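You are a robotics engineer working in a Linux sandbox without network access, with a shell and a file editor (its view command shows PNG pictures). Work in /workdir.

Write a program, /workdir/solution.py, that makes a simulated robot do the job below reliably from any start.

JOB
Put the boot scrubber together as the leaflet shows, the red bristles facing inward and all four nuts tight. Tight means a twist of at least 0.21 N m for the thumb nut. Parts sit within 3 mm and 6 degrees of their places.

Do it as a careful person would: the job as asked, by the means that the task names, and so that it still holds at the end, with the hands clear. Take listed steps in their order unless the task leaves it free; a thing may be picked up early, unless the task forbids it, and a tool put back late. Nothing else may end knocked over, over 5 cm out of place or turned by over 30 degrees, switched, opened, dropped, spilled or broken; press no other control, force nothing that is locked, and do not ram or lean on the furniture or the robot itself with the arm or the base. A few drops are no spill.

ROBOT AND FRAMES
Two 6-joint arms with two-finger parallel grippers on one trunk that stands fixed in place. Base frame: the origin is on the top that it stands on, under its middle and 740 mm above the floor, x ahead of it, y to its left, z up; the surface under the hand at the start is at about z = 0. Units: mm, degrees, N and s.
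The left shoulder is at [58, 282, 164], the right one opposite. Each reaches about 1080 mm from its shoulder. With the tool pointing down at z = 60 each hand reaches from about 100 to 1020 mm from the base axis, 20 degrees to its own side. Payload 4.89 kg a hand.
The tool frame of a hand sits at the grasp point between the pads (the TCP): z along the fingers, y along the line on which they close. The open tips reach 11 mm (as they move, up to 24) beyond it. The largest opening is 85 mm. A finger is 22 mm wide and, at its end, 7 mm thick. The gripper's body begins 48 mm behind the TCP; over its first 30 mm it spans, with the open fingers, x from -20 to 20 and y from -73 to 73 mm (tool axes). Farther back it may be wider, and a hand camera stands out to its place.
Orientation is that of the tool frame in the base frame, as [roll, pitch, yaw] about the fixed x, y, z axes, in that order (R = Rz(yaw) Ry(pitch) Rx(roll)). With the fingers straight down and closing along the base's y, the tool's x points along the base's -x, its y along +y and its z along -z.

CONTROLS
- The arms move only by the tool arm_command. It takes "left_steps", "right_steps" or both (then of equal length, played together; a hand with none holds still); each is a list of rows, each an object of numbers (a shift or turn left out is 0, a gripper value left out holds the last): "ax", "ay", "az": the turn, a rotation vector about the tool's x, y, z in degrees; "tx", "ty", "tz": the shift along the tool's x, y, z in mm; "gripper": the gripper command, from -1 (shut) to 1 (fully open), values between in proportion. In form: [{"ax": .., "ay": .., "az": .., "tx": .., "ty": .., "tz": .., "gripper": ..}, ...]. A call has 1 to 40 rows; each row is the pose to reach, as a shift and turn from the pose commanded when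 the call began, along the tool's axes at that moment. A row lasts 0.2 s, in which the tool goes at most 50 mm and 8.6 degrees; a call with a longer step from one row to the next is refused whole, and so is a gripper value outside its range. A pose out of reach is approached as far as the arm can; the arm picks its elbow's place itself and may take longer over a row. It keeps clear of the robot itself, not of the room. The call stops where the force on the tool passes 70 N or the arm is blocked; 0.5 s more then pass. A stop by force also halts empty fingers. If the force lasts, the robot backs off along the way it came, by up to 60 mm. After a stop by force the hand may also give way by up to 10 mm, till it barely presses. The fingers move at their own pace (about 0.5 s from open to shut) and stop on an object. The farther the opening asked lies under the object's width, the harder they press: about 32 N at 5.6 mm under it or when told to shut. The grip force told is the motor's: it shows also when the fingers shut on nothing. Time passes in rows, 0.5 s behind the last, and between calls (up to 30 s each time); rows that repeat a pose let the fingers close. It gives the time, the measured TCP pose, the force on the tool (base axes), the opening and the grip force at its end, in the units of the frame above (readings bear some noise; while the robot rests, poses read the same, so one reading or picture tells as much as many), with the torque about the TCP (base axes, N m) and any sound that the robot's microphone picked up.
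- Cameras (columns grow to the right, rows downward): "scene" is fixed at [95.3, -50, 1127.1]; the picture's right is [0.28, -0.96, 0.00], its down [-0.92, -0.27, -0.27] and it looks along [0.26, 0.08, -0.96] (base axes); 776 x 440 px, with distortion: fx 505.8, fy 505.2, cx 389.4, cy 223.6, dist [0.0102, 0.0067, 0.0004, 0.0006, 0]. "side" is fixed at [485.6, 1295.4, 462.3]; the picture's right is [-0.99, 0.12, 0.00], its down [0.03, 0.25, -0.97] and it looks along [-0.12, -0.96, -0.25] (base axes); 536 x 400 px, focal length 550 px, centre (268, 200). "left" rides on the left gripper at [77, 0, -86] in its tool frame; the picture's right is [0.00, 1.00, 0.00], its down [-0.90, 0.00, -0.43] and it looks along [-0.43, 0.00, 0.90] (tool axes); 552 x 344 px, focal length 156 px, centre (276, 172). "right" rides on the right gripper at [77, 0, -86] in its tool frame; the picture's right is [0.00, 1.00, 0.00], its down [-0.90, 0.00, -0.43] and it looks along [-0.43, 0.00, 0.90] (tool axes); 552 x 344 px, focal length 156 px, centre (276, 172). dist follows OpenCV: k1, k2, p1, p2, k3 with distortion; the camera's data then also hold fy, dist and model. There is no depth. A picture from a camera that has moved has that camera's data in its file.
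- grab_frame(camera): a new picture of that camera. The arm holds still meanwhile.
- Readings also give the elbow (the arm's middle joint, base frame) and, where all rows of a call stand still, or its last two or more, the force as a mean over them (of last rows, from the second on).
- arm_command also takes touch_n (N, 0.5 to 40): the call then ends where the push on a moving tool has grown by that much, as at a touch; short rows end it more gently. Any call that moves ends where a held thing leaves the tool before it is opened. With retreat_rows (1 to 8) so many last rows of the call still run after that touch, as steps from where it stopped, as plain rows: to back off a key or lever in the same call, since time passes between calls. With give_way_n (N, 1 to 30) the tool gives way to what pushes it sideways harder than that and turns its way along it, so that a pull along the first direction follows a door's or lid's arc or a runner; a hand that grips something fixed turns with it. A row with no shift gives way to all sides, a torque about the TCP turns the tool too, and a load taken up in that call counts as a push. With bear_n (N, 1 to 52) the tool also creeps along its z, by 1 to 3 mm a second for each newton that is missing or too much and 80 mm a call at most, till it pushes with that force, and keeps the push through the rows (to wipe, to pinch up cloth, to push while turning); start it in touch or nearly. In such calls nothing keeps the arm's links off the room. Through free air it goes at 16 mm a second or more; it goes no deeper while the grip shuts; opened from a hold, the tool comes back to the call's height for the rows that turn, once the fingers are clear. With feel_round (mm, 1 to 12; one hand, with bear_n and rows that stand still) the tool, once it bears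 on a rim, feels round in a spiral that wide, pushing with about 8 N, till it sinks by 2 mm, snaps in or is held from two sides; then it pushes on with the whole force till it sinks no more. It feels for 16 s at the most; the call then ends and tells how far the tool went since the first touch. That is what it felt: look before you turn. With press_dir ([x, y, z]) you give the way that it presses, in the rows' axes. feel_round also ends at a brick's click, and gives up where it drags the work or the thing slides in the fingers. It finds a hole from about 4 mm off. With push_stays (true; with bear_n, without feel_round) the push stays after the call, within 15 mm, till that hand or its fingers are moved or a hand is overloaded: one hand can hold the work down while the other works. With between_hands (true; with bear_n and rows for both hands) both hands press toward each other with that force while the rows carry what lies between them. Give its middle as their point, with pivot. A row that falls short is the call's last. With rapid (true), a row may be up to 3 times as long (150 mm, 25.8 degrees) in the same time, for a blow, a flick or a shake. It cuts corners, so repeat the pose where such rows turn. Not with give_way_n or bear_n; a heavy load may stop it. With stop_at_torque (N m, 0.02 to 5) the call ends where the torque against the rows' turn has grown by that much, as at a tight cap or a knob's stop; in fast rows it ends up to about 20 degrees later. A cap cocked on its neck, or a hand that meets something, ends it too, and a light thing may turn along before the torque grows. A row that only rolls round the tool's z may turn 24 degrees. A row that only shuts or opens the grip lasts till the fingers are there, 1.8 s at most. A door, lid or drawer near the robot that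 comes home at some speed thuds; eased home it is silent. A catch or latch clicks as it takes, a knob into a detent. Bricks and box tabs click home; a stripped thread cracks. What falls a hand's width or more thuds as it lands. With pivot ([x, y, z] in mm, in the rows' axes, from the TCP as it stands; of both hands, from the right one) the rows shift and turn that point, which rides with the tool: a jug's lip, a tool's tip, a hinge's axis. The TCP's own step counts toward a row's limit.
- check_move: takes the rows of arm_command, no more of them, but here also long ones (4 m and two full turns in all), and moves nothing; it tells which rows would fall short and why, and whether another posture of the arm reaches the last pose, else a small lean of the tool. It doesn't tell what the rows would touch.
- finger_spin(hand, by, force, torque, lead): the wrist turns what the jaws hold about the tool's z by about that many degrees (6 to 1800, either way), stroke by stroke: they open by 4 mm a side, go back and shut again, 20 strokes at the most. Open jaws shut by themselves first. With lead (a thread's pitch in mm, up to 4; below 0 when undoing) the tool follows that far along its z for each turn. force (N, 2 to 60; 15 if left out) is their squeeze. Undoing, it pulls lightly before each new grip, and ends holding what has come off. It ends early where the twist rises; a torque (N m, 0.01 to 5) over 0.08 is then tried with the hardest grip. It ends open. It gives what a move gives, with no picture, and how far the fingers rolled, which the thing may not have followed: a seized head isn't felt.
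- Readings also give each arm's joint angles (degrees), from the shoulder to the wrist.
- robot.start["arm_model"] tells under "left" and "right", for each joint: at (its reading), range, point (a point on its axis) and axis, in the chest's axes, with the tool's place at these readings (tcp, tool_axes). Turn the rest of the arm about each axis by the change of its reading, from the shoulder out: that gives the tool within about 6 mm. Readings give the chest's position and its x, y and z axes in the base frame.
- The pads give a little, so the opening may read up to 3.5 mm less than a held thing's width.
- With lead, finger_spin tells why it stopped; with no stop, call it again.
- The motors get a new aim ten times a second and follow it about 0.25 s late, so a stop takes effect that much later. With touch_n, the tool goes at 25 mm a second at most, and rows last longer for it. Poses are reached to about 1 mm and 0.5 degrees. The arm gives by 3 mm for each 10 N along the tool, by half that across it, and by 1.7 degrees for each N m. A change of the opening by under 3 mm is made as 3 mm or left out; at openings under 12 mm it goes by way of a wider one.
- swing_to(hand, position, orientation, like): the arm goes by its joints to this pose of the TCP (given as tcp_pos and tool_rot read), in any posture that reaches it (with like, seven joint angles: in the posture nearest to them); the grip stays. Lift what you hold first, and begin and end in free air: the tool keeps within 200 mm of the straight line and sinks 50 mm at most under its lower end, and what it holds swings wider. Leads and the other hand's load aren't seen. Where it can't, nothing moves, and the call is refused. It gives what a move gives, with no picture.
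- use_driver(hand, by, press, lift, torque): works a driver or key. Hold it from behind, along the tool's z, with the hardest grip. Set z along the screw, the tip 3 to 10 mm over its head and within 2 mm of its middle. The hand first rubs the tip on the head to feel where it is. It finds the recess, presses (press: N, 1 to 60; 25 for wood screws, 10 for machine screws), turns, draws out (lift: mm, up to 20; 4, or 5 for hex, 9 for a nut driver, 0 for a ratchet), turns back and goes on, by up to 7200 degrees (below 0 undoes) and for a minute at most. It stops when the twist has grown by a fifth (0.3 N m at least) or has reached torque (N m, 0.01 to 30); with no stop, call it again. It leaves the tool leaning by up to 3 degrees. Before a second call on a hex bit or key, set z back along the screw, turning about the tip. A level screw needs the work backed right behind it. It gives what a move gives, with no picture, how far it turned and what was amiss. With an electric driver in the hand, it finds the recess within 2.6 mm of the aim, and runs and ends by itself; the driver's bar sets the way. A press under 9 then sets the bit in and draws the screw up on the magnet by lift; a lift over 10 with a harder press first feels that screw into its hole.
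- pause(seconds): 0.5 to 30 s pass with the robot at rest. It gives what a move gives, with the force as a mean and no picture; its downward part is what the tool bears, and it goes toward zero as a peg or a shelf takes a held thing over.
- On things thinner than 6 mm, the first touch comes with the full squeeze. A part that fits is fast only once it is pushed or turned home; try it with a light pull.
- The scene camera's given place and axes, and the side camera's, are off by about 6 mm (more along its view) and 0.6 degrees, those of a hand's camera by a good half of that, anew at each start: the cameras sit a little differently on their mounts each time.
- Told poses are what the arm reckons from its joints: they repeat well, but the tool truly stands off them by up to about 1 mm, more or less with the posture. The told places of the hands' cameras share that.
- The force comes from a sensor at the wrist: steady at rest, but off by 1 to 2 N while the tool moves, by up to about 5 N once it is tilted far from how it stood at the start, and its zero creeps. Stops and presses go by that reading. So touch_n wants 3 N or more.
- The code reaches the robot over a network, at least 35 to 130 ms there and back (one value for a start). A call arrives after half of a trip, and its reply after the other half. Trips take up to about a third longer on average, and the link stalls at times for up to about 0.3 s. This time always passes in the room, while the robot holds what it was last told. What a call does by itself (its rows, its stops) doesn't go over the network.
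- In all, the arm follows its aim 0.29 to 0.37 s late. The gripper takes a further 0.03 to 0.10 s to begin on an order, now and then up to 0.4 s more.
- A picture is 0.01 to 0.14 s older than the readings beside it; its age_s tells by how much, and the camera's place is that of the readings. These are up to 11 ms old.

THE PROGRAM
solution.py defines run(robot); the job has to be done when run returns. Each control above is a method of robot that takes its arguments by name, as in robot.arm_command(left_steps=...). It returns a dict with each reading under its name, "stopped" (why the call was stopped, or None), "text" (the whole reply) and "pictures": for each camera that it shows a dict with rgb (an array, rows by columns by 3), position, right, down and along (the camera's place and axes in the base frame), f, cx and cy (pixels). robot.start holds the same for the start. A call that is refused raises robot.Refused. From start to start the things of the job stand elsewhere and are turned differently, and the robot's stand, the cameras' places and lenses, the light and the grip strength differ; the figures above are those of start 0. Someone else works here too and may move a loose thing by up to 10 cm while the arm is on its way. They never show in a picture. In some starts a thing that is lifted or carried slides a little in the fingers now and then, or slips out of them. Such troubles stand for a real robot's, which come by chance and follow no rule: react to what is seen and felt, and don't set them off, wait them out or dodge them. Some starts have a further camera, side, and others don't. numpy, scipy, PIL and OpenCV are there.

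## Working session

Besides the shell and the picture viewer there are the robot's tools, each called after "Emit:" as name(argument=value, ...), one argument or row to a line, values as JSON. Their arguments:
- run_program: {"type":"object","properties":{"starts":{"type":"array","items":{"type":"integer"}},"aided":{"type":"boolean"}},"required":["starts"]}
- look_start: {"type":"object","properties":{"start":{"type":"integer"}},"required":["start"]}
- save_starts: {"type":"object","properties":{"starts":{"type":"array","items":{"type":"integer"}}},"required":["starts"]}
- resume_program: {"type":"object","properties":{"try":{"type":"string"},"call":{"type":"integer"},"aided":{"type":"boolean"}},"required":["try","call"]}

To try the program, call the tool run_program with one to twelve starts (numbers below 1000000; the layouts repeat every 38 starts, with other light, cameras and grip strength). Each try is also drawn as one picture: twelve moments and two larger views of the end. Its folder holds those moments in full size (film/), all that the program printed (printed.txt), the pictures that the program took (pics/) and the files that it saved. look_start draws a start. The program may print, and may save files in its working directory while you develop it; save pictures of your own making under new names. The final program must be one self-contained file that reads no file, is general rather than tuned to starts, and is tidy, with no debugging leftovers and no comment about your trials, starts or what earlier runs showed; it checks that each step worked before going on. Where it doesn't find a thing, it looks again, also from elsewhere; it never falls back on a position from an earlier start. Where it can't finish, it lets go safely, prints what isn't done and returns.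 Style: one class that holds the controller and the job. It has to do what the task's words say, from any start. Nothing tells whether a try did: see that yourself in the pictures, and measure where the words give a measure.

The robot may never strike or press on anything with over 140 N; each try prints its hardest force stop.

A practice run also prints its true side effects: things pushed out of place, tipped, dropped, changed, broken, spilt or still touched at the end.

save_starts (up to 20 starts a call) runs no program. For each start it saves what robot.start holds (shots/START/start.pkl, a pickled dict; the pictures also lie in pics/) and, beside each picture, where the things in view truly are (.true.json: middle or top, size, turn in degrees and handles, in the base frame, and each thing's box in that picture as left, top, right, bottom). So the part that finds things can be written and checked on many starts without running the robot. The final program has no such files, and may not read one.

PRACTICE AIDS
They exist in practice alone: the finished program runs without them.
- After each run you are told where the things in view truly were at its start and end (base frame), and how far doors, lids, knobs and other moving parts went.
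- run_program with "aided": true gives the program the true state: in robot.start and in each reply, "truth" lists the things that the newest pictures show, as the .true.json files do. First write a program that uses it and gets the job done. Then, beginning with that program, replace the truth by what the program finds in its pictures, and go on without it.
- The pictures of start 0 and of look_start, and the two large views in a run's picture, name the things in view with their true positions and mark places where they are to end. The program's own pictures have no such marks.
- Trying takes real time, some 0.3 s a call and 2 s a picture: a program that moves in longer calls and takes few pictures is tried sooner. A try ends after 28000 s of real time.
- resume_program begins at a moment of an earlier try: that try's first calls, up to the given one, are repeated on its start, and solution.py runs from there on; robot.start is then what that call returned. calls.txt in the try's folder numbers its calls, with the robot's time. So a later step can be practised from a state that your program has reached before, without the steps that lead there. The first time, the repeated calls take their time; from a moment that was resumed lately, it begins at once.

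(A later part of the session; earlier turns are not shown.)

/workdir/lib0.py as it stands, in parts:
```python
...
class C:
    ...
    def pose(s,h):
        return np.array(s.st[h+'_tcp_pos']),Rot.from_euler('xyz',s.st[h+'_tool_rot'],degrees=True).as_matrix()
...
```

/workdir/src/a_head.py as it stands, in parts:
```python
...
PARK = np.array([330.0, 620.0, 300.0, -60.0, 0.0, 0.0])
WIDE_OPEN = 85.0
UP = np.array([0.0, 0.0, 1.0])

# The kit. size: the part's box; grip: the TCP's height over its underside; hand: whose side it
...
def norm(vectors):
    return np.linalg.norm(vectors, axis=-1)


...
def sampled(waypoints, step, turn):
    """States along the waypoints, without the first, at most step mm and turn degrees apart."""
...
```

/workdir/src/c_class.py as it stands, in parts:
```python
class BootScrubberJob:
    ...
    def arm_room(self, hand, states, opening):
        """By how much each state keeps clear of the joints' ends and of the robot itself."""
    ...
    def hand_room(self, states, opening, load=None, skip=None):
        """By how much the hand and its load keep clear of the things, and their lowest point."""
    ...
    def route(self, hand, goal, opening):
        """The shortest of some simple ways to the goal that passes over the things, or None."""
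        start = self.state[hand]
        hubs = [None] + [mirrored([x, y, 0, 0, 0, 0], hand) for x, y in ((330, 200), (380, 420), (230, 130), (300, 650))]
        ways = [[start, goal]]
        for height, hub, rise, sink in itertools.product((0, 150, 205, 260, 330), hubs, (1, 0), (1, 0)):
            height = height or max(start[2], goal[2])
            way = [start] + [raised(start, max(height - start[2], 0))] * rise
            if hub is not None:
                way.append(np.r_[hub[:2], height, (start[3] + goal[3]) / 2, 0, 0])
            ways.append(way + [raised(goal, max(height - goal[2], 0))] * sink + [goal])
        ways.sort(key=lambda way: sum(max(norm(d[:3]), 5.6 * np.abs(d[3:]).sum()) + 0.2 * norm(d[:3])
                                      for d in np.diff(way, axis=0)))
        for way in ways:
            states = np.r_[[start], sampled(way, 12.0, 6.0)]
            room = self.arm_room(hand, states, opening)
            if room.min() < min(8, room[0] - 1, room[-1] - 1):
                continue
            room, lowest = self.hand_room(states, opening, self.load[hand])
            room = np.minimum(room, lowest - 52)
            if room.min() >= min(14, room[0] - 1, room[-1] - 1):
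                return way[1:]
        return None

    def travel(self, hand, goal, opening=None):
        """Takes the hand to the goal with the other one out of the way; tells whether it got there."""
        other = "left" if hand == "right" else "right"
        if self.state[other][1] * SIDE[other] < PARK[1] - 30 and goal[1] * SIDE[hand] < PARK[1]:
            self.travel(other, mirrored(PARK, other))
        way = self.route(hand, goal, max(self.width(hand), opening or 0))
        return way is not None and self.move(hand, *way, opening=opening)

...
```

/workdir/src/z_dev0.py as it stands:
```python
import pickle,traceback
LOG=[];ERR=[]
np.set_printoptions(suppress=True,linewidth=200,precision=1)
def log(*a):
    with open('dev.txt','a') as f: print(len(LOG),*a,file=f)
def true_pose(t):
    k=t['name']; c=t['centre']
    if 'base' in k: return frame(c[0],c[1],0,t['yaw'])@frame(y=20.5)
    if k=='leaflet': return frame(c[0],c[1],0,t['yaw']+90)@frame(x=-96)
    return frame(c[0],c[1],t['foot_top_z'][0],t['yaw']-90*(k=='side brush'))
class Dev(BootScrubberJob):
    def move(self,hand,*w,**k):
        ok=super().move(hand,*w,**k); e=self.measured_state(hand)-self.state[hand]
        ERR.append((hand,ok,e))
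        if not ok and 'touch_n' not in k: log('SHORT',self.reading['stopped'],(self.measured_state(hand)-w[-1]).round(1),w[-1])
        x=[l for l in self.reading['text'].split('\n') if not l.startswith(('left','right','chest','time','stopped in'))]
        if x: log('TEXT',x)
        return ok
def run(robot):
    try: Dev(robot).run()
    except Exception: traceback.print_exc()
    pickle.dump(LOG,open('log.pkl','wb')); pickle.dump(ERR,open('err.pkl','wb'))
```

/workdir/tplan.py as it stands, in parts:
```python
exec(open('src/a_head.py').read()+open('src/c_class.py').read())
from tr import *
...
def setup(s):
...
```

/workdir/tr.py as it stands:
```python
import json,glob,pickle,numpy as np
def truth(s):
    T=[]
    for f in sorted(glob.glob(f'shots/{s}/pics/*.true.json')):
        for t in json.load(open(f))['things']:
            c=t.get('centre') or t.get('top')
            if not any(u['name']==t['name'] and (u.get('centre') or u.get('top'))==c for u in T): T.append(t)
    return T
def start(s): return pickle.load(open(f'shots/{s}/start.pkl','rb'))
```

Emit:
run_program(
  starts=[38,39,40,41,42,43,44,45,46,47,48,49],
  aided=true,
)

```text
start 38: the program ran to its end; ended at 482 s after 538 calls; force stops 3, the hardest at 117 N; side effects: none; picture: runs/008_start38/film.png
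truly, at the start (base frame, mm): boot scrubber base middle [392.0, -10.0, 57.0], turned -83.0 degrees; sole brush middle [181.0, 128.0, 23.0], turned -109.0 degrees; sole brush middle [636.0, 327.0, 23.0], turned 155.0 degrees; sole brush middle [320.0, 425.0, 23.0], turned 118.0 degrees; mud plate middle [365.0, 242.0, 32.0], turned -63.0 degrees; side brush middle [427.0, -208.0, 18.0], turned -80.0 degrees; side brush middle [408.0, -324.0, 18.0], turned -68.0 degrees; spacer sleeve middle [543.0, 217.0, 23.0], turned 104.0 degrees; spacer sleeve middle [474.0, 272.0, 23.0], turned -42.0 degrees; spacer sleeve middle [414.0, 354.0, 23.0], turned -66.0 degrees; spacer sleeve middle [255.0, 257.0, 23.0], turned -134.0 degrees; thumb nut middle [87.0, -144.0, 10.0], turned 69.0 degrees; thumb nut middle [576.0, -391.0, 10.0], turned 50.0 degrees; thumb nut middle [283.0, -205.0, 10.0], turned -177.0 degrees; thumb nut middle [303.0, -463.0, 10.0], turned -107.0 degrees; leaflet middle [645.0, -96.0, 133.0], turned -88.0 degrees
truly, at the end (base frame, mm): boot scrubber base middle [316.0, -207.0, 57.0], turned -91.0 degrees; sole brush middle [256.0, 79.0, 23.0], turned -132.0 degrees; sole brush middle [420.0, -65.0, 35.0], turned 90.0 degrees; sole brush middle [330.0, -116.0, 44.0], turned 107.0 degrees; mud plate middle [230.0, -205.0, 42.0], turned -91.0 degrees; side brush middle [440.0, -361.0, 18.0], turned -87.0 degrees; side brush middle [409.0, -416.0, 18.0], turned -87.0 degrees; spacer sleeve middle [543.0, 217.0, 23.0], turned 104.0 degrees; spacer sleeve middle [474.0, 272.0, 23.0], turned -42.0 degrees; spacer sleeve middle [414.0, 354.0, 23.0], turned -66.0 degrees; spacer sleeve middle [255.0, 257.0, 23.0], turned -134.0 degrees; thumb nut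 middle [276.0, -306.0, 115.0], turned 74.0 degrees; thumb nut middle [392.0, -308.0, 115.0], turned 43.0 degrees; thumb nut middle [280.0, -106.0, 115.0], turned -16.0 degrees; thumb nut middle [396.0, -108.0, 115.0], turned -106.0 degrees; leaflet middle [645.0, -96.0, 133.0], turned -88.0 degrees

start 39: the program ran to its end; ended at 305 s after 196 calls; force stops 3, the hardest at 246 N; side effects: scrub spacer3 is still touched; picture: runs/008_start39/film.png
truly, at the start (base frame, mm): boot scrubber base middle [351.0, 13.0, 57.0], turned -90.0 degrees; sole brush middle [218.0, 269.0, 23.0], turned 38.0 degrees; sole brush middle [329.0, 242.0, 23.0], turned -99.0 degrees; sole brush middle [428.0, 227.0, 23.0], turned -104.0 degrees; mud plate middle [506.0, 237.0, 32.0], turned -90.0 degrees; side brush middle [409.0, -205.0, 18.0], turned -89.0 degrees; side brush middle [408.0, -346.0, 18.0], turned -118.0 degrees; spacer sleeve middle [516.0, 87.0, 23.0], turned 129.0 degrees; spacer sleeve middle [464.0, 361.0, 23.0], turned 72.0 degrees; spacer sleeve middle [470.0, 411.0, 23.0], turned 127.0 degrees; spacer sleeve middle [343.0, 448.0, 23.0], turned 60.0 degrees; thumb nut middle [534.0, -381.0, 10.0], turned -34.0 degrees; thumb nut middle [271.0, -268.0, 10.0], turned 72.0 degrees; thumb nut middle [162.0, -103.0, 10.0], turned -74.0 degrees; thumb nut middle [234.0, -391.0, 10.0], turned -45.0 degrees; leaflet middle [654.0, -94.0, 133.0], turned -90.0 degrees
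truly, at the end (base frame, mm): boot scrubber base middle [398.0, -102.0, 57.0], turned -108.0 degrees; sole brush middle [372.0, 29.0, 40.0], turned 82.0 degrees; sole brush middle [389.0, -95.0, 47.0], turned -108.0 degrees; sole brush middle [466.0, -135.0, 42.0], turned -107.0 degrees; mud plate middle [317.0, -75.0, 42.0], turned -108.0 degrees; side brush middle [403.0, -264.0, 18.0], turned -108.0 degrees; side brush middle [408.0, -346.0, 18.0], turned -118.0 degrees; spacer sleeve middle [331.0, -186.0, 39.0], turned 125.0 degrees; spacer sleeve middle [441.0, -222.0, 39.0], turned 72.0 degrees; spacer sleeve middle [504.0, -31.0, 39.0], turned 139.0 degrees; spacer sleeve middle [343.0, 448.0, 93.0], turned 51.0 degrees; thumb nut middle [534.0, -381.0, 10.0], turned -34.0 degrees; thumb nut middle [271.0, -268.0, 10.0], turned 72.0 degrees; thumb nut middle [162.0, -103.0, 10.0], turned -74.0 degrees; thumb nut middle [234.0, -391.0, 10.0], turned -45.0 degrees; slotted holder middle [505.0, 237.0, 12.0], turned -90.0 degrees
Traceback (most recent call last):
  File "solution.py", line 522, in run
    try: Dev(robot).run()
         ~~~~~~~~~~~~~~^^
  File "solution.py", line 502, in run
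    for seat in spec.seats: self.fit(kind,seat)
                            ~~~~~~~~^^^^^^^^^^^
  File "solution.py", line 472, in fit
    S=self.seat_states(hand,kind,seat,L.held)[0]; over=raised(S,spec.entry+15-seat[2])
      ~~~~~~~~~~~~~~~~~~~~~~~~~~~~~~~~~~~~~~~^^^
IndexError: list index out of range

start 40: the program ran to its end; ended at 469 s after 383 calls; force stops 0; side effects: none; picture: runs/008_start40/film.png
truly, at the start (base frame, mm): boot scrubber base middle [402.0, 194.0, 57.0], turned -95.0 degrees; sole brush middle [275.0, 435.0, 23.0], turned -90.0 degrees; sole brush middle [131.0, 576.0, 23.0], turned 153.0 degrees; sole brush middle [377.0, 379.0, 23.0], turned -170.0 degrees; mud plate middle [489.0, 454.0, 32.0], turned -90.0 degrees; side brush middle [383.0, 1.0, 18.0], turned -89.0 degrees; side brush middle [376.0, -86.0, 18.0], turned -78.0 degrees; spacer sleeve middle [559.0, 541.0, 23.0], turned 167.0 degrees; spacer sleeve middle [354.0, 517.0, 23.0], turned 143.0 degrees; spacer sleeve middle [357.0, 565.0, 23.0], turned 107.0 degrees; spacer sleeve middle [167.0, 352.0, 23.0], turned -69.0 degrees; thumb nut middle [169.0, 66.0, 10.0], turned 53.0 degrees; thumb nut middle [372.0, -220.0, 10.0], turned -162.0 degrees; thumb nut middle [543.0, -143.0, 10.0], turned 63.0 degrees; thumb nut middle [180.0, -72.0, 10.0], turned -173.0 degrees; leaflet middle [639.0, 110.0, 133.0], turned -90.0 degrees
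truly, at the end (base frame, mm): boot scrubber base middle [465.0, 16.0, 57.0], turned -90.0 degrees; sole brush middle [258.0, 660.0, 23.0], turned -89.0 degrees; sole brush middle [131.0, 576.0, 23.0], turned 153.0 degrees; sole brush middle [499.0, 169.0, 34.0], turned -90.0 degrees; mud plate middle [379.0, 16.0, 42.0], turned -90.0 degrees; side brush middle [388.0, -136.0, 18.0], turned -90.0 degrees; side brush middle [382.0, -190.0, 18.0], turned -90.0 degrees; spacer sleeve middle [427.0, -84.0, 39.0], turned 158.0 degrees; spacer sleeve middle [543.0, -84.0, 39.0], turned 67.0 degrees; spacer sleeve middle [544.0, 116.0, 39.0], turned 113.0 degrees; spacer sleeve middle [427.0, 115.0, 39.0], turned -67.0 degrees; thumb nut middle [256.0, 40.0, 10.0], turned 93.0 degrees; thumb nut middle [543.0, 116.0, 115.0], turned -165.0 degrees; thumb nut middle [543.0, -84.0, 115.0], turned 60.0 degrees; thumb nut middle [427.0, -84.0, 115.0], turned -180.0 degrees; leaflet middle [674.0, 81.0, 133.0], turned -90.0 degrees

start 41: the program ran to its end; ended at 272 s after 190 calls; force stops 2, the hardest at 124 N; side effects: scrub spacer3 is still touched; picture: runs/008_start41/film.png
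truly, at the start (base frame, mm): boot scrubber base middle [367.0, -91.0, 57.0], turned 92.0 degrees; sole brush middle [549.0, 310.0, 23.0], turned 30.0 degrees; sole brush middle [376.0, 144.0, 23.0], turned -177.0 degrees; sole brush middle [241.0, 371.0, 23.0], turned 174.0 degrees; mud plate middle [490.0, 135.0, 32.0], turned -90.0 degrees; side brush middle [429.0, -298.0, 18.0], turned -87.0 degrees; side brush middle [437.0, -381.0, 18.0], turned 83.0 degrees; spacer sleeve middle [148.0, 83.0, 23.0], turned -54.0 degrees; spacer sleeve middle [211.0, -10.0, 23.0], turned 139.0 degrees; spacer sleeve middle [249.0, 141.0, 23.0], turned -90.0 degrees; spacer sleeve middle [335.0, 302.0, 23.0], turned -87.0 degrees; thumb nut middle [194.0, -420.0, 10.0], turned -91.0 degrees; thumb nut middle [489.0, -558.0, 10.0], turned 44.0 degrees; thumb nut middle [246.0, -560.0, 10.0], turned 86.0 degrees; thumb nut middle [473.0, -488.0, 10.0], turned -3.0 degrees; slotted holder middle [490.0, 135.0, 12.0], turned -90.0 degrees
truly, at the end (base frame, mm): boot scrubber base middle [347.0, -330.0, 57.0], turned 75.0 degrees; sole brush middle [342.0, -271.0, 48.0], turned 93.0 degrees; sole brush middle [424.0, -198.0, 34.0], turned -151.0 degrees; sole brush middle [374.0, -129.0, 18.0], turned 122.0 degrees; mud plate middle [429.0, -352.0, 42.0], turned -105.0 degrees; side brush middle [382.0, -496.0, 18.0], turned -105.0 degrees; side brush middle [389.0, -554.0, 18.0], turned 75.0 degrees; spacer sleeve middle [409.0, -243.0, 39.0], turned 164.0 degrees; spacer sleeve middle [296.0, -212.0, 39.0], turned 144.0 degrees; spacer sleeve middle [208.0, -202.0, 10.0], turned -112.0 degrees; spacer sleeve middle [336.0, 304.0, 93.0], turned -95.0 degrees; thumb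 nut middle [190.0, -422.0, 10.0], turned -96.0 degrees; thumb nut middle [496.0, -581.0, 10.0], turned 95.0 degrees; thumb nut middle [246.0, -560.0, 10.0], turned 86.0 degrees; thumb nut middle [440.0, -613.0, 10.0], turned 12.0 degrees; slotted holder middle [491.0, 135.0, 12.0], turned -90.0 degrees
Traceback (most recent call last):
  File "solution.py", line 522, in run
    try: Dev(robot).run()
         ~~~~~~~~~~~~~~^^
  File "solution.py", line 502, in run
    for seat in spec.seats: self.fit(kind,seat)
                            ~~~~~~~~^^^^^^^^^^^
  File "solution.py", line 472, in fit
    S=self.seat_states(hand,kind,seat,L.held)[0]; over=raised(S,spec.entry+15-seat[2])
      ~~~~~~~~~~~~~~~~~~~~~~~~~~~~~~~~~~~~~~~^^^
IndexError: list index out of range

start 42: the program ran to its end; ended at 261 s after 185 calls; force stops 3, the hardest at 171 N; side effects: scrub spacer2 is still touched; picture: runs/008_start42/film.png
truly, at the start (base frame, mm): boot scrubber base middle [221.0, -109.0, 57.0], turned -90.0 degrees; sole brush middle [208.0, 173.0, 23.0], turned -90.0 degrees; sole brush middle [110.0, 271.0, 23.0], turned -134.0 degrees; sole brush middle [312.0, 347.0, 23.0], turned -22.0 degrees; mud plate middle [423.0, 140.0, 32.0], turned -76.0 degrees; side brush middle [330.0, -298.0, 18.0], turned -90.0 degrees; side brush middle [324.0, -421.0, 18.0], turned 78.0 degrees; spacer sleeve middle [236.0, 76.0, 23.0], turned 122.0 degrees; spacer sleeve middle [401.0, 264.0, 23.0], turned 179.0 degrees; spacer sleeve middle [155.0, 110.0, 23.0], turned 46.0 degrees; spacer sleeve middle [271.0, 230.0, 23.0], turned 167.0 degrees; thumb nut middle [19.0, -289.0, 10.0], turned 152.0 degrees; thumb nut middle [89.0, -281.0, 10.0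], turned 144.0 degrees; thumb nut middle [229.0, -575.0, 10.0], turned 174.0 degrees; thumb nut middle [336.0, -509.0, 10.0], turned 29.0 degrees; leaflet middle [526.0, -192.0, 133.0], turned -90.0 degrees
truly, at the end (base frame, mm): boot scrubber base middle [213.0, -184.0, 57.0], turned -83.0 degrees; sole brush middle [221.0, -134.0, 51.0], turned -91.0 degrees; sole brush middle [258.0, -9.0, 43.0], turned -89.0 degrees; sole brush middle [186.0, -82.0, 42.0], turned -91.0 degrees; mud plate middle [220.0, -87.0, 69.0], turned -63.0 degrees; side brush middle [333.0, -324.0, 18.0], turned -82.0 degrees; side brush middle [324.0, -421.0, 18.0], turned 78.0 degrees; spacer sleeve middle [173.0, -198.0, 31.0], turned 101.0 degrees; spacer sleeve middle [303.0, -274.0, 39.0], turned -175.0 degrees; spacer sleeve middle [156.0, 110.0, 94.0], turned 40.0 degrees; spacer sleeve middle [271.0, 230.0, 23.0], turned 167.0 degrees; thumb nut middle [19.0, -289.0, 10.0], turned 152.0 degrees; thumb nut middle [89.0, -281.0, 10.0], turned 144.0 degrees; thumb nut middle [229.0, -575.0, 10.0], turned 174.0 degrees; thumb nut middle [336.0, -509.0, 10.0], turned 29.0 degrees; slotted holder middle [421.0, 139.0, 12.0], turned -75.0 degrees
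Traceback (most recent call last):
  File "solution.py", line 522, in run
    try: Dev(robot).run()
         ~~~~~~~~~~~~~~^^
  File "solution.py", line 502, in run
    for seat in spec.seats: self.fit(kind,seat)
                            ~~~~~~~~^^^^^^^^^^^
  File "solution.py", line 472, in fit
    S=self.seat_states(hand,kind,seat,L.held)[0]; over=raised(S,spec.entry+15-seat[2])
      ~~~~~~~~~~~~~~~~~~~~~~~~~~~~~~~~~~~~~~~^^^
IndexError: list index out of range

start 43: the program ran to its end; ended at 447 s after 283 calls; force stops 5, the hardest at 126 N; side effects: none; picture: runs/008_start43/film.png
truly, at the start (base frame, mm): boot scrubber base middle [361.0, 192.0, 57.0], turned -84.0 degrees; sole brush middle [318.0, 533.0, 23.0], turned -91.0 degrees; sole brush middle [417.0, 463.0, 23.0], turned 92.0 degrees; sole brush middle [261.0, 668.0, 23.0], turned -169.0 degrees; mud plate middle [486.0, 478.0, 32.0], turned -98.0 degrees; side brush middle [386.0, 12.0, 18.0], turned -91.0 degrees; side brush middle [374.0, -94.0, 18.0], turned -92.0 degrees; spacer sleeve middle [560.0, 421.0, 23.0], turned -1.0 degrees; spacer sleeve middle [365.0, 712.0, 23.0], turned -91.0 degrees; spacer sleeve middle [226.0, 441.0, 23.0], turned -156.0 degrees; spacer sleeve middle [584.0, 555.0, 23.0], turned 155.0 degrees; thumb nut middle [130.0, -57.0, 10.0], turned 144.0 degrees; thumb nut middle [493.0, -119.0, 10.0], turned -10.0 degrees; thumb nut middle [231.0, -127.0, 10.0], turned -142.0 degrees; thumb nut middle [130.0, 90.0, 10.0], turned -97.0 degrees; leaflet middle [646.0, 152.0, 133.0], turned -88.0 degrees
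truly, at the end (base frame, mm): boot scrubber base middle [377.0, 126.0, 57.0], turned -97.0 degrees; sole brush middle [428.0, 134.0, 48.0], turned -83.0 degrees; sole brush middle [369.0, 129.0, 43.0], turned 103.0 degrees; sole brush middle [340.0, 294.0, 33.0], turned -114.0 degrees; mud plate middle [302.0, 141.0, 39.0], turned -97.0 degrees; side brush middle [382.0, -29.0, 18.0], turned -98.0 degrees; side brush middle [374.0, -94.0, 18.0], turned -92.0 degrees; spacer sleeve middle [468.0, 214.0, 39.0], turned -60.0 degrees; spacer sleeve middle [326.0, 32.0, 39.0], turned -90.0 degrees; spacer sleeve middle [353.0, 230.0, 39.0], turned -180.0 degrees; spacer sleeve middle [441.0, 17.0, 39.0], turned 157.0 degrees; thumb nut middle [327.0, 32.0, 115.0], turned 142.0 degrees; thumb nut middle [442.0, 17.0, 115.0], turned -8.0 degrees; thumb nut middle [468.0, 215.0, 115.0], turned -142.0 degrees; thumb nut middle [353.0, 230.0, 115.0], turned -97.0 degrees; leaflet middle [646.0, 152.0, 133.0], turned -88.0 degrees

start 44: the program ran to its end; ended at 312 s after 216 calls; force stops 2, the hardest at 108 N; side effects: scrub spacer3 is still touched; picture: runs/008_start44/film.png
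truly, at the start (base frame, mm): boot scrubber base middle [394.0, -28.0, 57.0], turned -98.0 degrees; sole brush middle [114.0, 186.0, 23.0], turned 2.0 degrees; sole brush middle [283.0, 201.0, 23.0], turned -81.0 degrees; sole brush middle [638.0, 322.0, 23.0], turned -166.0 degrees; mud plate middle [426.0, 236.0, 32.0], turned -106.0 degrees; side brush middle [470.0, -501.0, 18.0], turned 74.0 degrees; side brush middle [411.0, -327.0, 18.0], turned -11.0 degrees; spacer sleeve middle [333.0, 340.0, 23.0], turned 46.0 degrees; spacer sleeve middle [361.0, 391.0, 23.0], turned -91.0 degrees; spacer sleeve middle [532.0, 177.0, 23.0], turned 47.0 degrees; spacer sleeve middle [144.0, 283.0, 23.0], turned 61.0 degrees; thumb nut middle [500.0, -243.0, 10.0], turned 70.0 degrees; thumb nut middle [161.0, -318.0, 10.0], turned -104.0 degrees; thumb nut middle [325.0, -245.0, 10.0], turned -118.0 degrees; thumb nut middle [329.0, -340.0, 10.0], turned -24.0 degrees; slotted holder middle [426.0, 236.0, 12.0], turned -106.0 degrees
truly, at the end (base frame, mm): boot scrubber base middle [411.0, -47.0, 57.0], turned -107.0 degrees; sole brush middle [463.0, -40.0, 43.0], turned 69.0 degrees; sole brush middle [375.0, 12.0, 49.0], turned -92.0 degrees; sole brush middle [415.0, -51.0, 48.0], turned -111.0 degrees; mud plate middle [329.0, -21.0, 42.0], turned -107.0 degrees; side brush middle [470.0, -501.0, 18.0], turned 74.0 degrees; side brush middle [411.0, -327.0, 18.0], turned -11.0 degrees; spacer sleeve middle [346.0, -131.0, 39.0], turned 50.0 degrees; spacer sleeve middle [456.0, -165.0, 39.0], turned -85.0 degrees; spacer sleeve middle [516.0, 26.0, 39.0], turned 43.0 degrees; spacer sleeve middle [199.0, 157.0, 93.0], turned 45.0 degrees; thumb nut middle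 [500.0, -243.0, 10.0], turned 70.0 degrees; thumb nut middle [161.0, -318.0, 10.0], turned -104.0 degrees; thumb nut middle [325.0, -245.0, 10.0], turned -118.0 degrees; thumb nut middle [329.0, -340.0, 10.0], turned -24.0 degrees; slotted holder middle [426.0, 236.0, 12.0], turned -106.0 degrees
Traceback (most recent call last):
  File "solution.py", line 522, in run
    try: Dev(robot).run()
         ~~~~~~~~~~~~~~^^
  File "solution.py", line 502, in run
    for seat in spec.seats: self.fit(kind,seat)
                            ~~~~~~~~^^^^^^^^^^^
  File "solution.py", line 472, in fit
    S=self.seat_states(hand,kind,seat,L.held)[0]; over=raised(S,spec.entry+15-seat[2])
      ~~~~~~~~~~~~~~~~~~~~~~~~~~~~~~~~~~~~~~~^^^
IndexError: list index out of range

start 45: the program ran to its end; ended at 480 s after 328 calls; force stops 1, the hardest at 202 N; side effects: none; picture: runs/008_start45/film.png
truly, at the start (base frame, mm): boot scrubber base middle [391.0, -105.0, 57.0], turned -96.0 degrees; sole brush middle [224.0, 153.0, 23.0], turned -10.0 degrees; sole brush middle [388.0, 180.0, 23.0], turned -90.0 degrees; sole brush middle [206.0, 323.0, 23.0], turned -74.0 degrees; mud plate middle [573.0, 139.0, 32.0], turned -59.0 degrees; side brush middle [403.0, -296.0, 18.0], turned -91.0 degrees; side brush middle [417.0, -382.0, 18.0], turned -99.0 degrees; spacer sleeve middle [290.0, 226.0, 23.0], turned 30.0 degrees; spacer sleeve middle [274.0, 346.0, 23.0], turned -119.0 degrees; spacer sleeve middle [476.0, 397.0, 23.0], turned -114.0 degrees; spacer sleeve middle [484.0, 273.0, 23.0], turned 127.0 degrees; thumb nut middle [157.0, -189.0, 10.0], turned -109.0 degrees; thumb nut middle [253.0, -390.0, 10.0], turned -7.0 degrees;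 thumb nut middle [304.0, -509.0, 10.0], turned 9.0 degrees; thumb nut middle [426.0, -497.0, 10.0], turned 124.0 degrees; leaflet middle [636.0, -195.0, 133.0], turned -91.0 degrees
truly, at the end (base frame, mm): boot scrubber base middle [402.0, -119.0, 57.0], turned -99.0 degrees; sole brush middle [402.0, 108.0, 18.0], turned -75.0 degrees; sole brush middle [457.0, -9.0, 44.0], turned -76.0 degrees; sole brush middle [365.0, -112.0, 39.0], turned -99.0 degrees; mud plate middle [318.0, -104.0, 42.0], turned -99.0 degrees; side brush middle [403.0, -296.0, 18.0], turned -91.0 degrees; side brush middle [407.0, -208.0, 80.0], turned 80.0 degrees; spacer sleeve middle [348.0, -211.0, 39.0], turned 38.0 degrees; spacer sleeve middle [381.0, -13.0, 39.0], turned -108.0 degrees; spacer sleeve middle [463.0, -230.0, 39.0], turned -124.0 degrees; spacer sleeve middle [496.0, -32.0, 74.0], turned 128.0 degrees; thumb nut middle [496.0, -33.0, 115.0], turned -114.0 degrees; thumb nut middle [381.0, -14.0, 115.0], turned -9.0 degrees; thumb nut middle [463.0, -230.0, 115.0], turned 6.0 degrees; thumb nut middle [349.0, -211.0, 115.0], turned 126.0 degrees; slotted holder middle [573.0, 139.0, 12.0], turned -59.0 degrees

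start 46: the program ran to its end; ended at 506 s after 352 calls; force stops 3, the hardest at 101 N; side effects: none; picture: runs/008_start46/film.png
truly, at the start (base frame, mm): boot scrubber base middle [276.0, 6.0, 57.0], turned -94.0 degrees; sole brush middle [194.0, 199.0, 23.0], turned -5.0 degrees; sole brush middle [284.0, 425.0, 23.0], turned 3.0 degrees; sole brush middle [275.0, 284.0, 23.0], turned 23.0 degrees; mud plate middle [391.0, 283.0, 32.0], turned -90.0 degrees; side brush middle [56.0, -249.0, 18.0], turned 88.0 degrees; side brush middle [242.0, -247.0, 18.0], turned -70.0 degrees; spacer sleeve middle [470.0, 178.0, 23.0], turned -75.0 degrees; spacer sleeve middle [504.0, 353.0, 23.0], turned -164.0 degrees; spacer sleeve middle [30.0, 161.0, 23.0], turned -128.0 degrees; spacer sleeve middle [507.0, 278.0, 23.0], turned 79.0 degrees; thumb nut middle [181.0, -344.0, 10.0], turned -101.0 degrees; thumb nut middle [58.0, -106.0, 10.0], turned 68.0 degrees; thumb nut middle [310.0, -400.0, 10.0], turned -80.0 degrees; thumb nut middle [380.0, -303.0, 10.0], turned 151.0 degrees; leaflet middle [535.0, -163.0, 133.0], turned -89.0 degrees
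truly, at the end (base frame, mm): boot scrubber base middle [308.0, 37.0, 57.0], turned -83.0 degrees; sole brush middle [271.0, 32.0, 39.0], turned 97.0 degrees; sole brush middle [331.0, 37.0, 99.0], turned 98.0 degrees; sole brush middle [335.0, 31.0, 48.0], turned 118.0 degrees; mud plate middle [223.0, 27.0, 42.0], turned -83.0 degrees; side brush middle [317.0, 127.0, 106.0], turned -83.0 degrees; side brush middle [325.0, -120.0, 38.0], turned 97.0 degrees; spacer sleeve middle [283.0, -67.0, 39.0], turned -61.0 degrees; spacer sleeve middle [398.0, -53.0, 39.0], turned -151.0 degrees; spacer sleeve middle [373.0, 146.0, 39.0], turned -105.0 degrees; spacer sleeve middle [258.0, 131.0, 39.0], turned 83.0 degrees; thumb nut middle [263.0, 126.0, 129.0], turned -98.0 degrees; thumb nut middle [283.0, -67.0, 115.0], turned 82.0 degrees; thumb nut middle [379.0, 74.0, 26.0], turned -101.0 degrees; thumb nut middle [380.0, -243.0, 10.0], turned -111.0 degrees; slotted holder middle [392.0, 283.0, 12.0], turned -91.0 degrees

start 47: the program ran to its end; ended at 497 s after 339 calls; force stops 1, the hardest at 86 N; side effects: none; picture: runs/008_start47/film.png
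truly, at the start (base frame, mm): boot scrubber base middle [230.0, 1.0, 57.0], turned 13.0 degrees; sole brush middle [166.0, 199.0, 23.0], turned -20.0 degrees; sole brush middle [514.0, 394.0, 23.0], turned -168.0 degrees; sole brush middle [316.0, 223.0, 23.0], turned -97.0 degrees; mud plate middle [390.0, 235.0, 32.0], turned -90.0 degrees; side brush middle [315.0, -193.0, 18.0], turned -91.0 degrees; side brush middle [328.0, -281.0, 18.0], turned -79.0 degrees; spacer sleeve middle [177.0, 419.0, 23.0], turned 58.0 degrees; spacer sleeve middle [243.0, 291.0, 23.0], turned -70.0 degrees; spacer sleeve middle [276.0, 384.0, 23.0], turned 84.0 degrees; spacer sleeve middle [483.0, 304.0, 23.0], turned 178.0 degrees; thumb nut middle [139.0, -208.0, 10.0], turned -155.0 degrees; thumb nut middle [229.0, -425.0, 10.0], turned 129.0 degrees; thumb nut middle [458.0, -342.0, 10.0], turned 13.0 degrees; thumb nut middle [77.0, -195.0, 10.0], turned 89.0 degrees; leaflet middle [535.0, -52.0, 133.0], turned -87.0 degrees
truly, at the end (base frame, mm): boot scrubber base middle [142.0, -118.0, 57.0], turned -17.0 degrees; sole brush middle [148.0, -98.0, 39.0], turned -17.0 degrees; sole brush middle [165.0, -44.0, 39.0], turned 163.0 degrees; sole brush middle [242.0, 74.0, 23.0], turned -169.0 degrees; mud plate middle [130.0, -168.0, 47.0], turned -19.0 degrees; side brush middle [319.0, -250.0, 18.0], turned -66.0 degrees; side brush middle [337.0, -301.0, 18.0], turned -66.0 degrees; spacer sleeve middle [49.0, -114.0, 39.0], turned 58.0 degrees; spacer sleeve middle [262.0, -73.0, 39.0], turned -85.0 degrees; spacer sleeve middle [70.0, -13.0, 39.0], turned -71.0 degrees; spacer sleeve middle [210.0, -148.0, 31.0], turned -88.0 degrees; thumb nut middle [70.0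, -13.0, 115.0], turned 43.0 degrees; thumb nut middle [261.0, -73.0, 115.0], turned 123.0 degrees; thumb nut middle [226.0, -184.0, 115.0], turned 12.0 degrees; thumb nut middle [53.0, -225.0, 10.0], turned -100.0 degrees; slotted holder middle [390.0, 235.0, 12.0], turned -90.0 degrees

start 48: the program ran to its end; ended at 267 s after 220 calls; force stops 2, the hardest at 88 N; side effects: scrub spacer2 is still touched; picture: runs/008_start48/film.png
truly, at the start (base frame, mm): boot scrubber base middle [190.0, 154.0, 57.0], turned -96.0 degrees; sole brush middle [155.0, 578.0, 23.0], turned -55.0 degrees; sole brush middle [357.0, 592.0, 23.0], turned 131.0 degrees; sole brush middle [286.0, 426.0, 23.0], turned 94.0 degrees; mud plate middle [456.0, 435.0, 32.0], turned -67.0 degrees; side brush middle [416.0, 25.0, 18.0], turned -86.0 degrees; side brush middle [438.0, -65.0, 18.0], turned 99.0 degrees; spacer sleeve middle [493.0, 615.0, 23.0], turned 126.0 degrees; spacer sleeve middle [363.0, 495.0, 23.0], turned -153.0 degrees; spacer sleeve middle [537.0, 470.0, 23.0], turned 21.0 degrees; spacer sleeve middle [421.0, 296.0, 23.0], turned 5.0 degrees; thumb nut middle [110.0, -78.0, 10.0], turned -124.0 degrees; thumb nut middle [313.0, -50.0, 10.0], turned 124.0 degrees; thumb nut middle [253.0, -52.0, 10.0], turned 5.0 degrees; thumb nut middle [367.0, -203.0, 10.0], turned 160.0 degrees; leaflet middle [647.0, 121.0, 133.0], turned -91.0 degrees
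truly, at the end (base frame, mm): boot scrubber base middle [183.0, 109.0, 57.0], turned -110.0 degrees; sole brush middle [317.0, 196.0, 39.0], turned -96.0 degrees; sole brush middle [148.0, 121.0, 39.0], turned 70.0 degrees; sole brush middle [211.0, 405.0, 23.0], turned 96.0 degrees; mud plate middle [103.0, 137.0, 42.0], turned -110.0 degrees; side brush middle [416.0, 25.0, 18.0], turned -86.0 degrees; side brush middle [438.0, -65.0, 18.0], turned 99.0 degrees; spacer sleeve middle [114.0, 28.0, 39.0], turned 138.0 degrees; spacer sleeve middle [223.0, -12.0, 39.0], turned -178.0 degrees; spacer sleeve middle [538.0, 470.0, 94.0], turned 21.0 degrees; spacer sleeve middle [421.0, 296.0, 23.0], turned 5.0 degrees; thumb nut middle [110.0, -78.0, 10.0], turned -124.0 degrees; thumb nut middle [313.0, -50.0, 10.0], turned 124.0 degrees; thumb nut middle [241.0, -73.0, 10.0], turned 20.0 degrees; thumb nut middle [367.0, -203.0, 10.0], turned 160.0 degrees; slotted holder middle [456.0, 434.0, 12.0], turned -67.0 degrees
Traceback (most recent call last):
  File "solution.py", line 522, in run
    try: Dev(robot).run()
         ~~~~~~~~~~~~~~^^
  File "solution.py", line 502, in run
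    for seat in spec.seats: self.fit(kind,seat)
                            ~~~~~~~~^^^^^^^^^^^
  File "solution.py", line 472, in fit
    S=self.seat_states(hand,kind,seat,L.held)[0]; over=raised(S,spec.entry+15-seat[2])
      ~~~~~~~~~~~~~~~~~~~~~~~~~~~~~~~~~~~~~~~^^^
IndexError: list index out of range

start 49: the program ran to its end; ended at 245 s after 182 calls; force stops 1, the hardest at 80 N; side effects: scrub spacer3 is still touched; picture: runs/008_start49/film.png
truly, at the start (base frame, mm): boot scrubber base middle [342.0, -40.0, 57.0], turned -92.0 degrees; sole brush middle [221.0, 398.0, 23.0], turned 39.0 degrees; sole brush middle [111.0, 49.0, 23.0], turned -92.0 degrees; sole brush middle [321.0, 234.0, 23.0], turned -86.0 degrees; mud plate middle [440.0, 215.0, 32.0], turned -102.0 degrees; side brush middle [369.0, -242.0, 18.0], turned 80.0 degrees; side brush middle [345.0, -363.0, 18.0], turned -92.0 degrees; spacer sleeve middle [375.0, 234.0, 23.0], turned 167.0 degrees; spacer sleeve middle [537.0, 214.0, 23.0], turned -34.0 degrees; spacer sleeve middle [386.0, 357.0, 23.0], turned 36.0 degrees; spacer sleeve middle [171.0, 205.0, 23.0], turned 174.0 degrees; thumb nut middle [117.0, -171.0, 10.0], turned 55.0 degrees; thumb nut middle [106.0, -235.0, 10.0], turned 43.0 degrees; thumb nut middle [261.0, -462.0, 10.0], turned -21.0 degrees; thumb nut middle [221.0, -330.0, 10.0], turned -57.0 degrees; leaflet middle [587.0, -121.0, 133.0], turned -94.0 degrees
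truly, at the end (base frame, mm): boot scrubber base middle [352.0, -155.0, 57.0], turned -78.0 degrees; sole brush middle [316.0, 15.0, 76.0], turned 81.0 degrees; sole brush middle [429.0, -138.0, 39.0], turned -78.0 degrees; sole brush middle [320.0, 2.0, 33.0], turned -113.0 degrees; mud plate middle [269.0, -173.0, 42.0], turned 102.0 degrees; side brush middle [384.0, -304.0, 18.0], turned 102.0 degrees; side brush middle [348.0, -375.0, 18.0], turned -85.0 degrees; spacer sleeve middle [336.0, -260.0, 39.0], turned 170.0 degrees; spacer sleeve middle [450.0, -236.0, 39.0], turned -32.0 degrees; spacer sleeve middle [408.0, -40.0, 39.0], turned 34.0 degrees; spacer sleeve middle [172.0, 206.0, 93.0], turned 164.0 degrees; thumb nut middle [117.0, -171.0, 10.0], turned 55.0 degrees; thumb nut middle [106.0, -235.0, 10.0], turned 43.0 degrees; thumb nut middle [261.0, -462.0, 10.0], turned -21.0 degrees; thumb nut middle [221.0, -330.0, 10.0], turned -57.0 degrees; slotted holder middle [439.0, 215.0, 12.0], turned -102.0 degrees
Traceback (most recent call last):
  File "solution.py", line 522, in run
    try: Dev(robot).run()
         ~~~~~~~~~~~~~~^^
  File "solution.py", line 502, in run
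    for seat in spec.seats: self.fit(kind,seat)
                            ~~~~~~~~^^^^^^^^^^^
  File "solution.py", line 472, in fit
    S=self.seat_states(hand,kind,seat,L.held)[0]; over=raised(S,spec.entry+15-seat[2])
      ~~~~~~~~~~~~~~~~~~~~~~~~~~~~~~~~~~~~~~~^^^
IndexError: list index out of range
```

```bash
cd /workdir && head -40 runs/008_start39/dev.txt | cut -c1-260; sed -n 1,50p runs/008_start39/calls.txt | cut -c1-200
```

```text
15 grasp sole brush [329. 242.  34.  81.   0.   0.] 54.0 True 47.3
16 held shut sole brush [-0.1  0.4 -0.2] tilt 0 [0.0, 45.0] w 36.0 43.8
17 held lifted sole brush [-0.1  0.4 -0.4] tilt 0 [70.0, 115.0] w 36.0 43.8
17 SHORT stopped in row 5 (left hand): the force on the tool passed its limit at 246 N (the readings are from after the stop); the commanded pose is now the measured one [-50.9 117.1  15.1  -4.6   0.9   0.2] [429.5  13.   74.   90.    0.    0. ]
17 TEXT ['stops so far: 1, the hardest at 246 N']
17 TRAVEL FAILED sole brush
18 held over sole brush [ 0.2 -0.4 -0.4] tilt 1 [54.0, 101.0] w 36.0 44.0
18 TEXT ['stops so far: 1, the hardest at 246 N']
18 HIGH sole brush 39.6 [-1.8, 0.1, 1.9]
18 : [[1.0, 0.0, 0.0], [0.0, 1.0, 0.0], [0.0, 0.0, 1.0]]
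stops so far: 1, the hardest at 246 N
stopped in row 3 (left hand): it sank and bears again, or is held from two sides; the commanded pose is now the measured one
18 TEXT ['stops so far: 1, the hardest at 246 N']
18 after feel [-53.7 118.6   7.   -2.1  -1.   -0.6]
19 SLID down sole brush [ 0.4 -0.1 -0.5] tilt 2 [21.0, 71.0] w 36.0 43.9
19 TEXT ['stops so far: 1, the hardest at 246 N']
20 TEXT ['stops so far: 1, the hardest at 246 N']
21 grasp sole brush [428. 227.  34.  76.   0.   0.] 54.0 True 69.6
21 TEXT ['stops so far: 1, the hardest at 246 N']
21 TEXT ['stops so far: 1, the hardest at 246 N']
21 TEXT ['stops so far: 1, the hardest at 246 N']
22 held shut sole brush [-0.2 -0.1  0.9] tilt 0 [0.0, 45.0] w 36.0 43.5
22 TEXT ['stops so far: 1, the hardest at 246 N']
23 SLID lifted sole brush [0.6 0.2 1.8] tilt 0 [70.0, 115.0] w 36.0 43.7
23 SHORT None [ 6.6 -0.7 17.6  1.1  0.5 -2.2] [314.5  13.   74.   90.    0.    0. ]
23 TEXT ['stops so far: 1, the hardest at 246 N']
23 TRAVEL FAILED sole brush
24 SLID over sole brush [ -1.7   0.  -12.9] tilt 2 [70.0, 116.0] w 36.0 44.2
24 SHORT stopped in row 1 (left hand): the force on the tool passed its limit at 96 N (the readings are from after the stop); the commanded pose is now the measured one [ 5.2  0.6 36.2  1.2  0.1 -1.9] [315.   11.4  56.1  90.    0.    0. ]
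24 TEXT ['stops so far: 2, the hardest at 246 N']
24 TEXT ['stops so far: 2, the hardest at 246 N']
24 HIGH sole brush 55.2 [-0.1, -1.0, 1.8]
24 : [[1.0, 0.0, 0.0001], [0.0, 1.0, 0.0], [-0.0001, 0.0, 1.0]]
stops so far: 2, the hardest at 246 N
24 TEXT ['stops so far: 2, the hardest at 246 N']
24 after feel [ 5.6  1.1 55.2  0.8  0.4 -2.2]
25 SLID down sole brush [ -2.5   0.5 -13.2] tilt 2 [70.0, 117.0] w 36.0 43.7
25 TEXT ['stops so far: 2, the hardest at 246 N']
26 SHORT None [-4.6 -1.3  0.8  0.7 -0.5  0.4] [218. 269.  89.  38.   0.   0.]
26 TEXT ['stops so far: 2, the hardest at 246 N']
1 2.5 s arm_command
2 5.5 s arm_command
3 5.6 s grab_frame
4 7.2 s arm_command
5 7.4 s grab_frame
6 9.4 s arm_command
7 9.5 s grab_frame
8 11.7 s arm_command
9 11.8 s grab_frame
10 14.6 s arm_command
11 14.7 s grab_frame
12 17.5 s arm_command
13 17.7 s grab_frame
14 20.5 s arm_command
15 20.6 s grab_frame
16 23.4 s arm_command
17 23.5 s grab_frame
18 25.1 s arm_command
19 25.2 s grab_frame
20 29.4 s arm_command
21 31.4 s arm_command
22 31.5 s grab_frame
23 33.7 s arm_command
24 33.8 s grab_frame
25 36.6 s arm_command
26 36.8 s grab_frame
27 39.6 s arm_command
28 39.7 s grab_frame
29 42.6 s arm_command
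30 42.8 s grab_frame
31 45.6 s arm_command
32 45.7 s grab_frame
33 47.3 s arm_command
34 47.4 s grab_frame
35 47.9 s check_move
36 49.5 s arm_command
37 50.4 s arm_command
38 52.8 s arm_command
39 54.1 s arm_command
40 54.3 s grab_frame
41 55.5 s arm_command
42 55.6 s grab_frame
43 57.2 s arm_command
44 57.4 s grab_frame
45 58.5 s arm_command
46 64.4 s arm_command
47 65.5 s arm_command
48 65.6 s grab_frame
49 66.8 s arm_command
50 67.8 s arm_command
```

```bash
cd /workdir && python - <<'E'
s=open('src/c_class.py').read()
a=s.index("        for way in ways:\n            states = np.r_[[start]")
b=s.index("    def travel(")
s=s[:a]+'''        low_way = None
        for way in ways:
            states = np.r_[[start], sampled(way, 10.0, 5.0)]
            room = self.arm_room(hand, states, opening)
            if room.min() < min(8, room[0] - 1, room[-1] - 1):
                continue
            room, lowest = self.hand_room(states, opening, self.load[hand])
            away = [norm((states - end)[:, :2]) + np.abs(states - end)[:, 3:].sum(1) for end in (start, goal)]
            spare = np.minimum(min(room[0] - 1, 3) + 0.25 * away[0], min(room[-1] - 1, 3) + 0.25 * away[1])
            climb = np.minimum(lowest[0] + 3 * away[0], lowest[-1] + 3 * away[1]) - 1
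            if (room < np.minimum(spare, 18)).any() or (lowest < np.minimum(climb, OVER_PARTS)).any():
                continue
            if norm((goal - start)[:2]) < 130 or (lowest >= np.minimum(climb, OVER_STUDS)).all():
                return way[1:]
            low_way = low_way or way[1:]
        return low_way

'''+s[b:]
s=s.replace("(0, 150, 205, 260, 330)","(0, 130, 160, 195, 260, 330)")
s=s.replace("return way is not None and self.move(hand, *way, opening=opening)","return way is not None and all(self.move(hand, state, opening=opening) for state in way\n                                       if state is goal or norm(state - self.state[hand]) > 0.1)")
open('src/c_class.py','w').write(s)
s=open('src/a_head.py').read()
s=s.replace("WIDE_OPEN = 85.0\n","WIDE_OPEN = 85.0\nOVER_PARTS, OVER_STUDS = 66.0, 132.0\n")
open('src/a_head.py','w').write(s)
s=open('src/z_dev0.py').read()
s=s.replace("'stopped in'))]","'stopped in','stops so far'))]\n        if 'passed its limit' in str(self.reading['stopped']): raise RuntimeError('force')")
s=s.replace("except Exception: traceback.print_exc()","except Exception: log('CRASH',traceback.format_exc())")
open('src/z_dev0.py','w').write(s)
E
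cat src/a_head.py src/c_class.py src/d_plan.py src/e_job0.py src/z_dev0.py > solution.py; (python mock.py 1 ; python mock.py 4; python mock.py 9; python mock.py 18)
```

```text
1 cpu 23.02231788635254 sim 321.0000000000003 102 ['61 NONE spacer sleeve\n']
4 cpu 23.75348138809204 sim 390.0000000000003 118 []
9 cpu 29.407891273498535 sim 405.00000000000034 128 []
18 cpu 29.704391956329346 sim 399.2000000000003 123 []
```

```bash
cd /workdir && python mock.py 1; grep -n sleeve /tmp/dev.txt | grep -v held
```

```text
1 cpu 25.228394269943237 sim 321.0000000000003 102 ['61 NONE spacer sleeve\n']
30:44 grasp spacer sleeve [464. 361.  48.  87.   0.   0.] 40.0 True 124.59999999999995
34:47 seat spacer sleeve 0.0 [0.0, 0.0, 0.0]
36:50 grasp spacer sleeve [470. 411.  48.  97.   0.   0.] 40.0 True 147.59999999999997
40:53 seat spacer sleeve 0.0 [0.0, 0.0, 0.0]
42:56 grasp spacer sleeve [343. 448.  48.  90.   0.   0.] 40.0 True 170.79999999999998
46:59 seat spacer sleeve 0.0 [0.0, 0.0, 0.0]
48:61 NONE spacer sleeve
```

```bash
cd /workdir && cat > t6.py <<'E'
exec(open('tplan.py').read().split("if __name__")[0])
j=setup(1)
p=[p for p in j.loose if p.kind=='spacer sleeve']; print([q.pose[:2,3] for q in p])
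print([ (t['name'],t['centre']) for t in truth(1)])
E
python t6.py
```

```text
[array([516.,  87.]), array([464., 361.]), array([470., 411.]), array([343., 448.])]
[('boot scrubber base', [351.0, 13.0, 57.0]), ('sole brush', [218.0, 269.0, 23.0]), ('sole brush', [329.0, 242.0, 23.0]), ('sole brush', [428.0, 227.0, 23.0]), ('mud plate', [506.0, 237.0, 32.0]), ('side brush', [409.0, -205.0, 18.0]), ('side brush', [408.0, -346.0, 18.0]), ('spacer sleeve', [516.0, 87.0, 23.0]), ('spacer sleeve', [464.0, 361.0, 23.0]), ('spacer sleeve', [470.0, 411.0, 23.0]), ('spacer sleeve', [343.0, 448.0, 23.0]), ('thumb nut', [534.0, -381.0, 10.0]), ('thumb nut', [271.0, -268.0, 10.0]), ('thumb nut', [162.0, -103.0, 10.0]), ('thumb nut', [234.0, -391.0, 10.0]), ('slotted holder', [506.0, 237.0, 12.0])]
```

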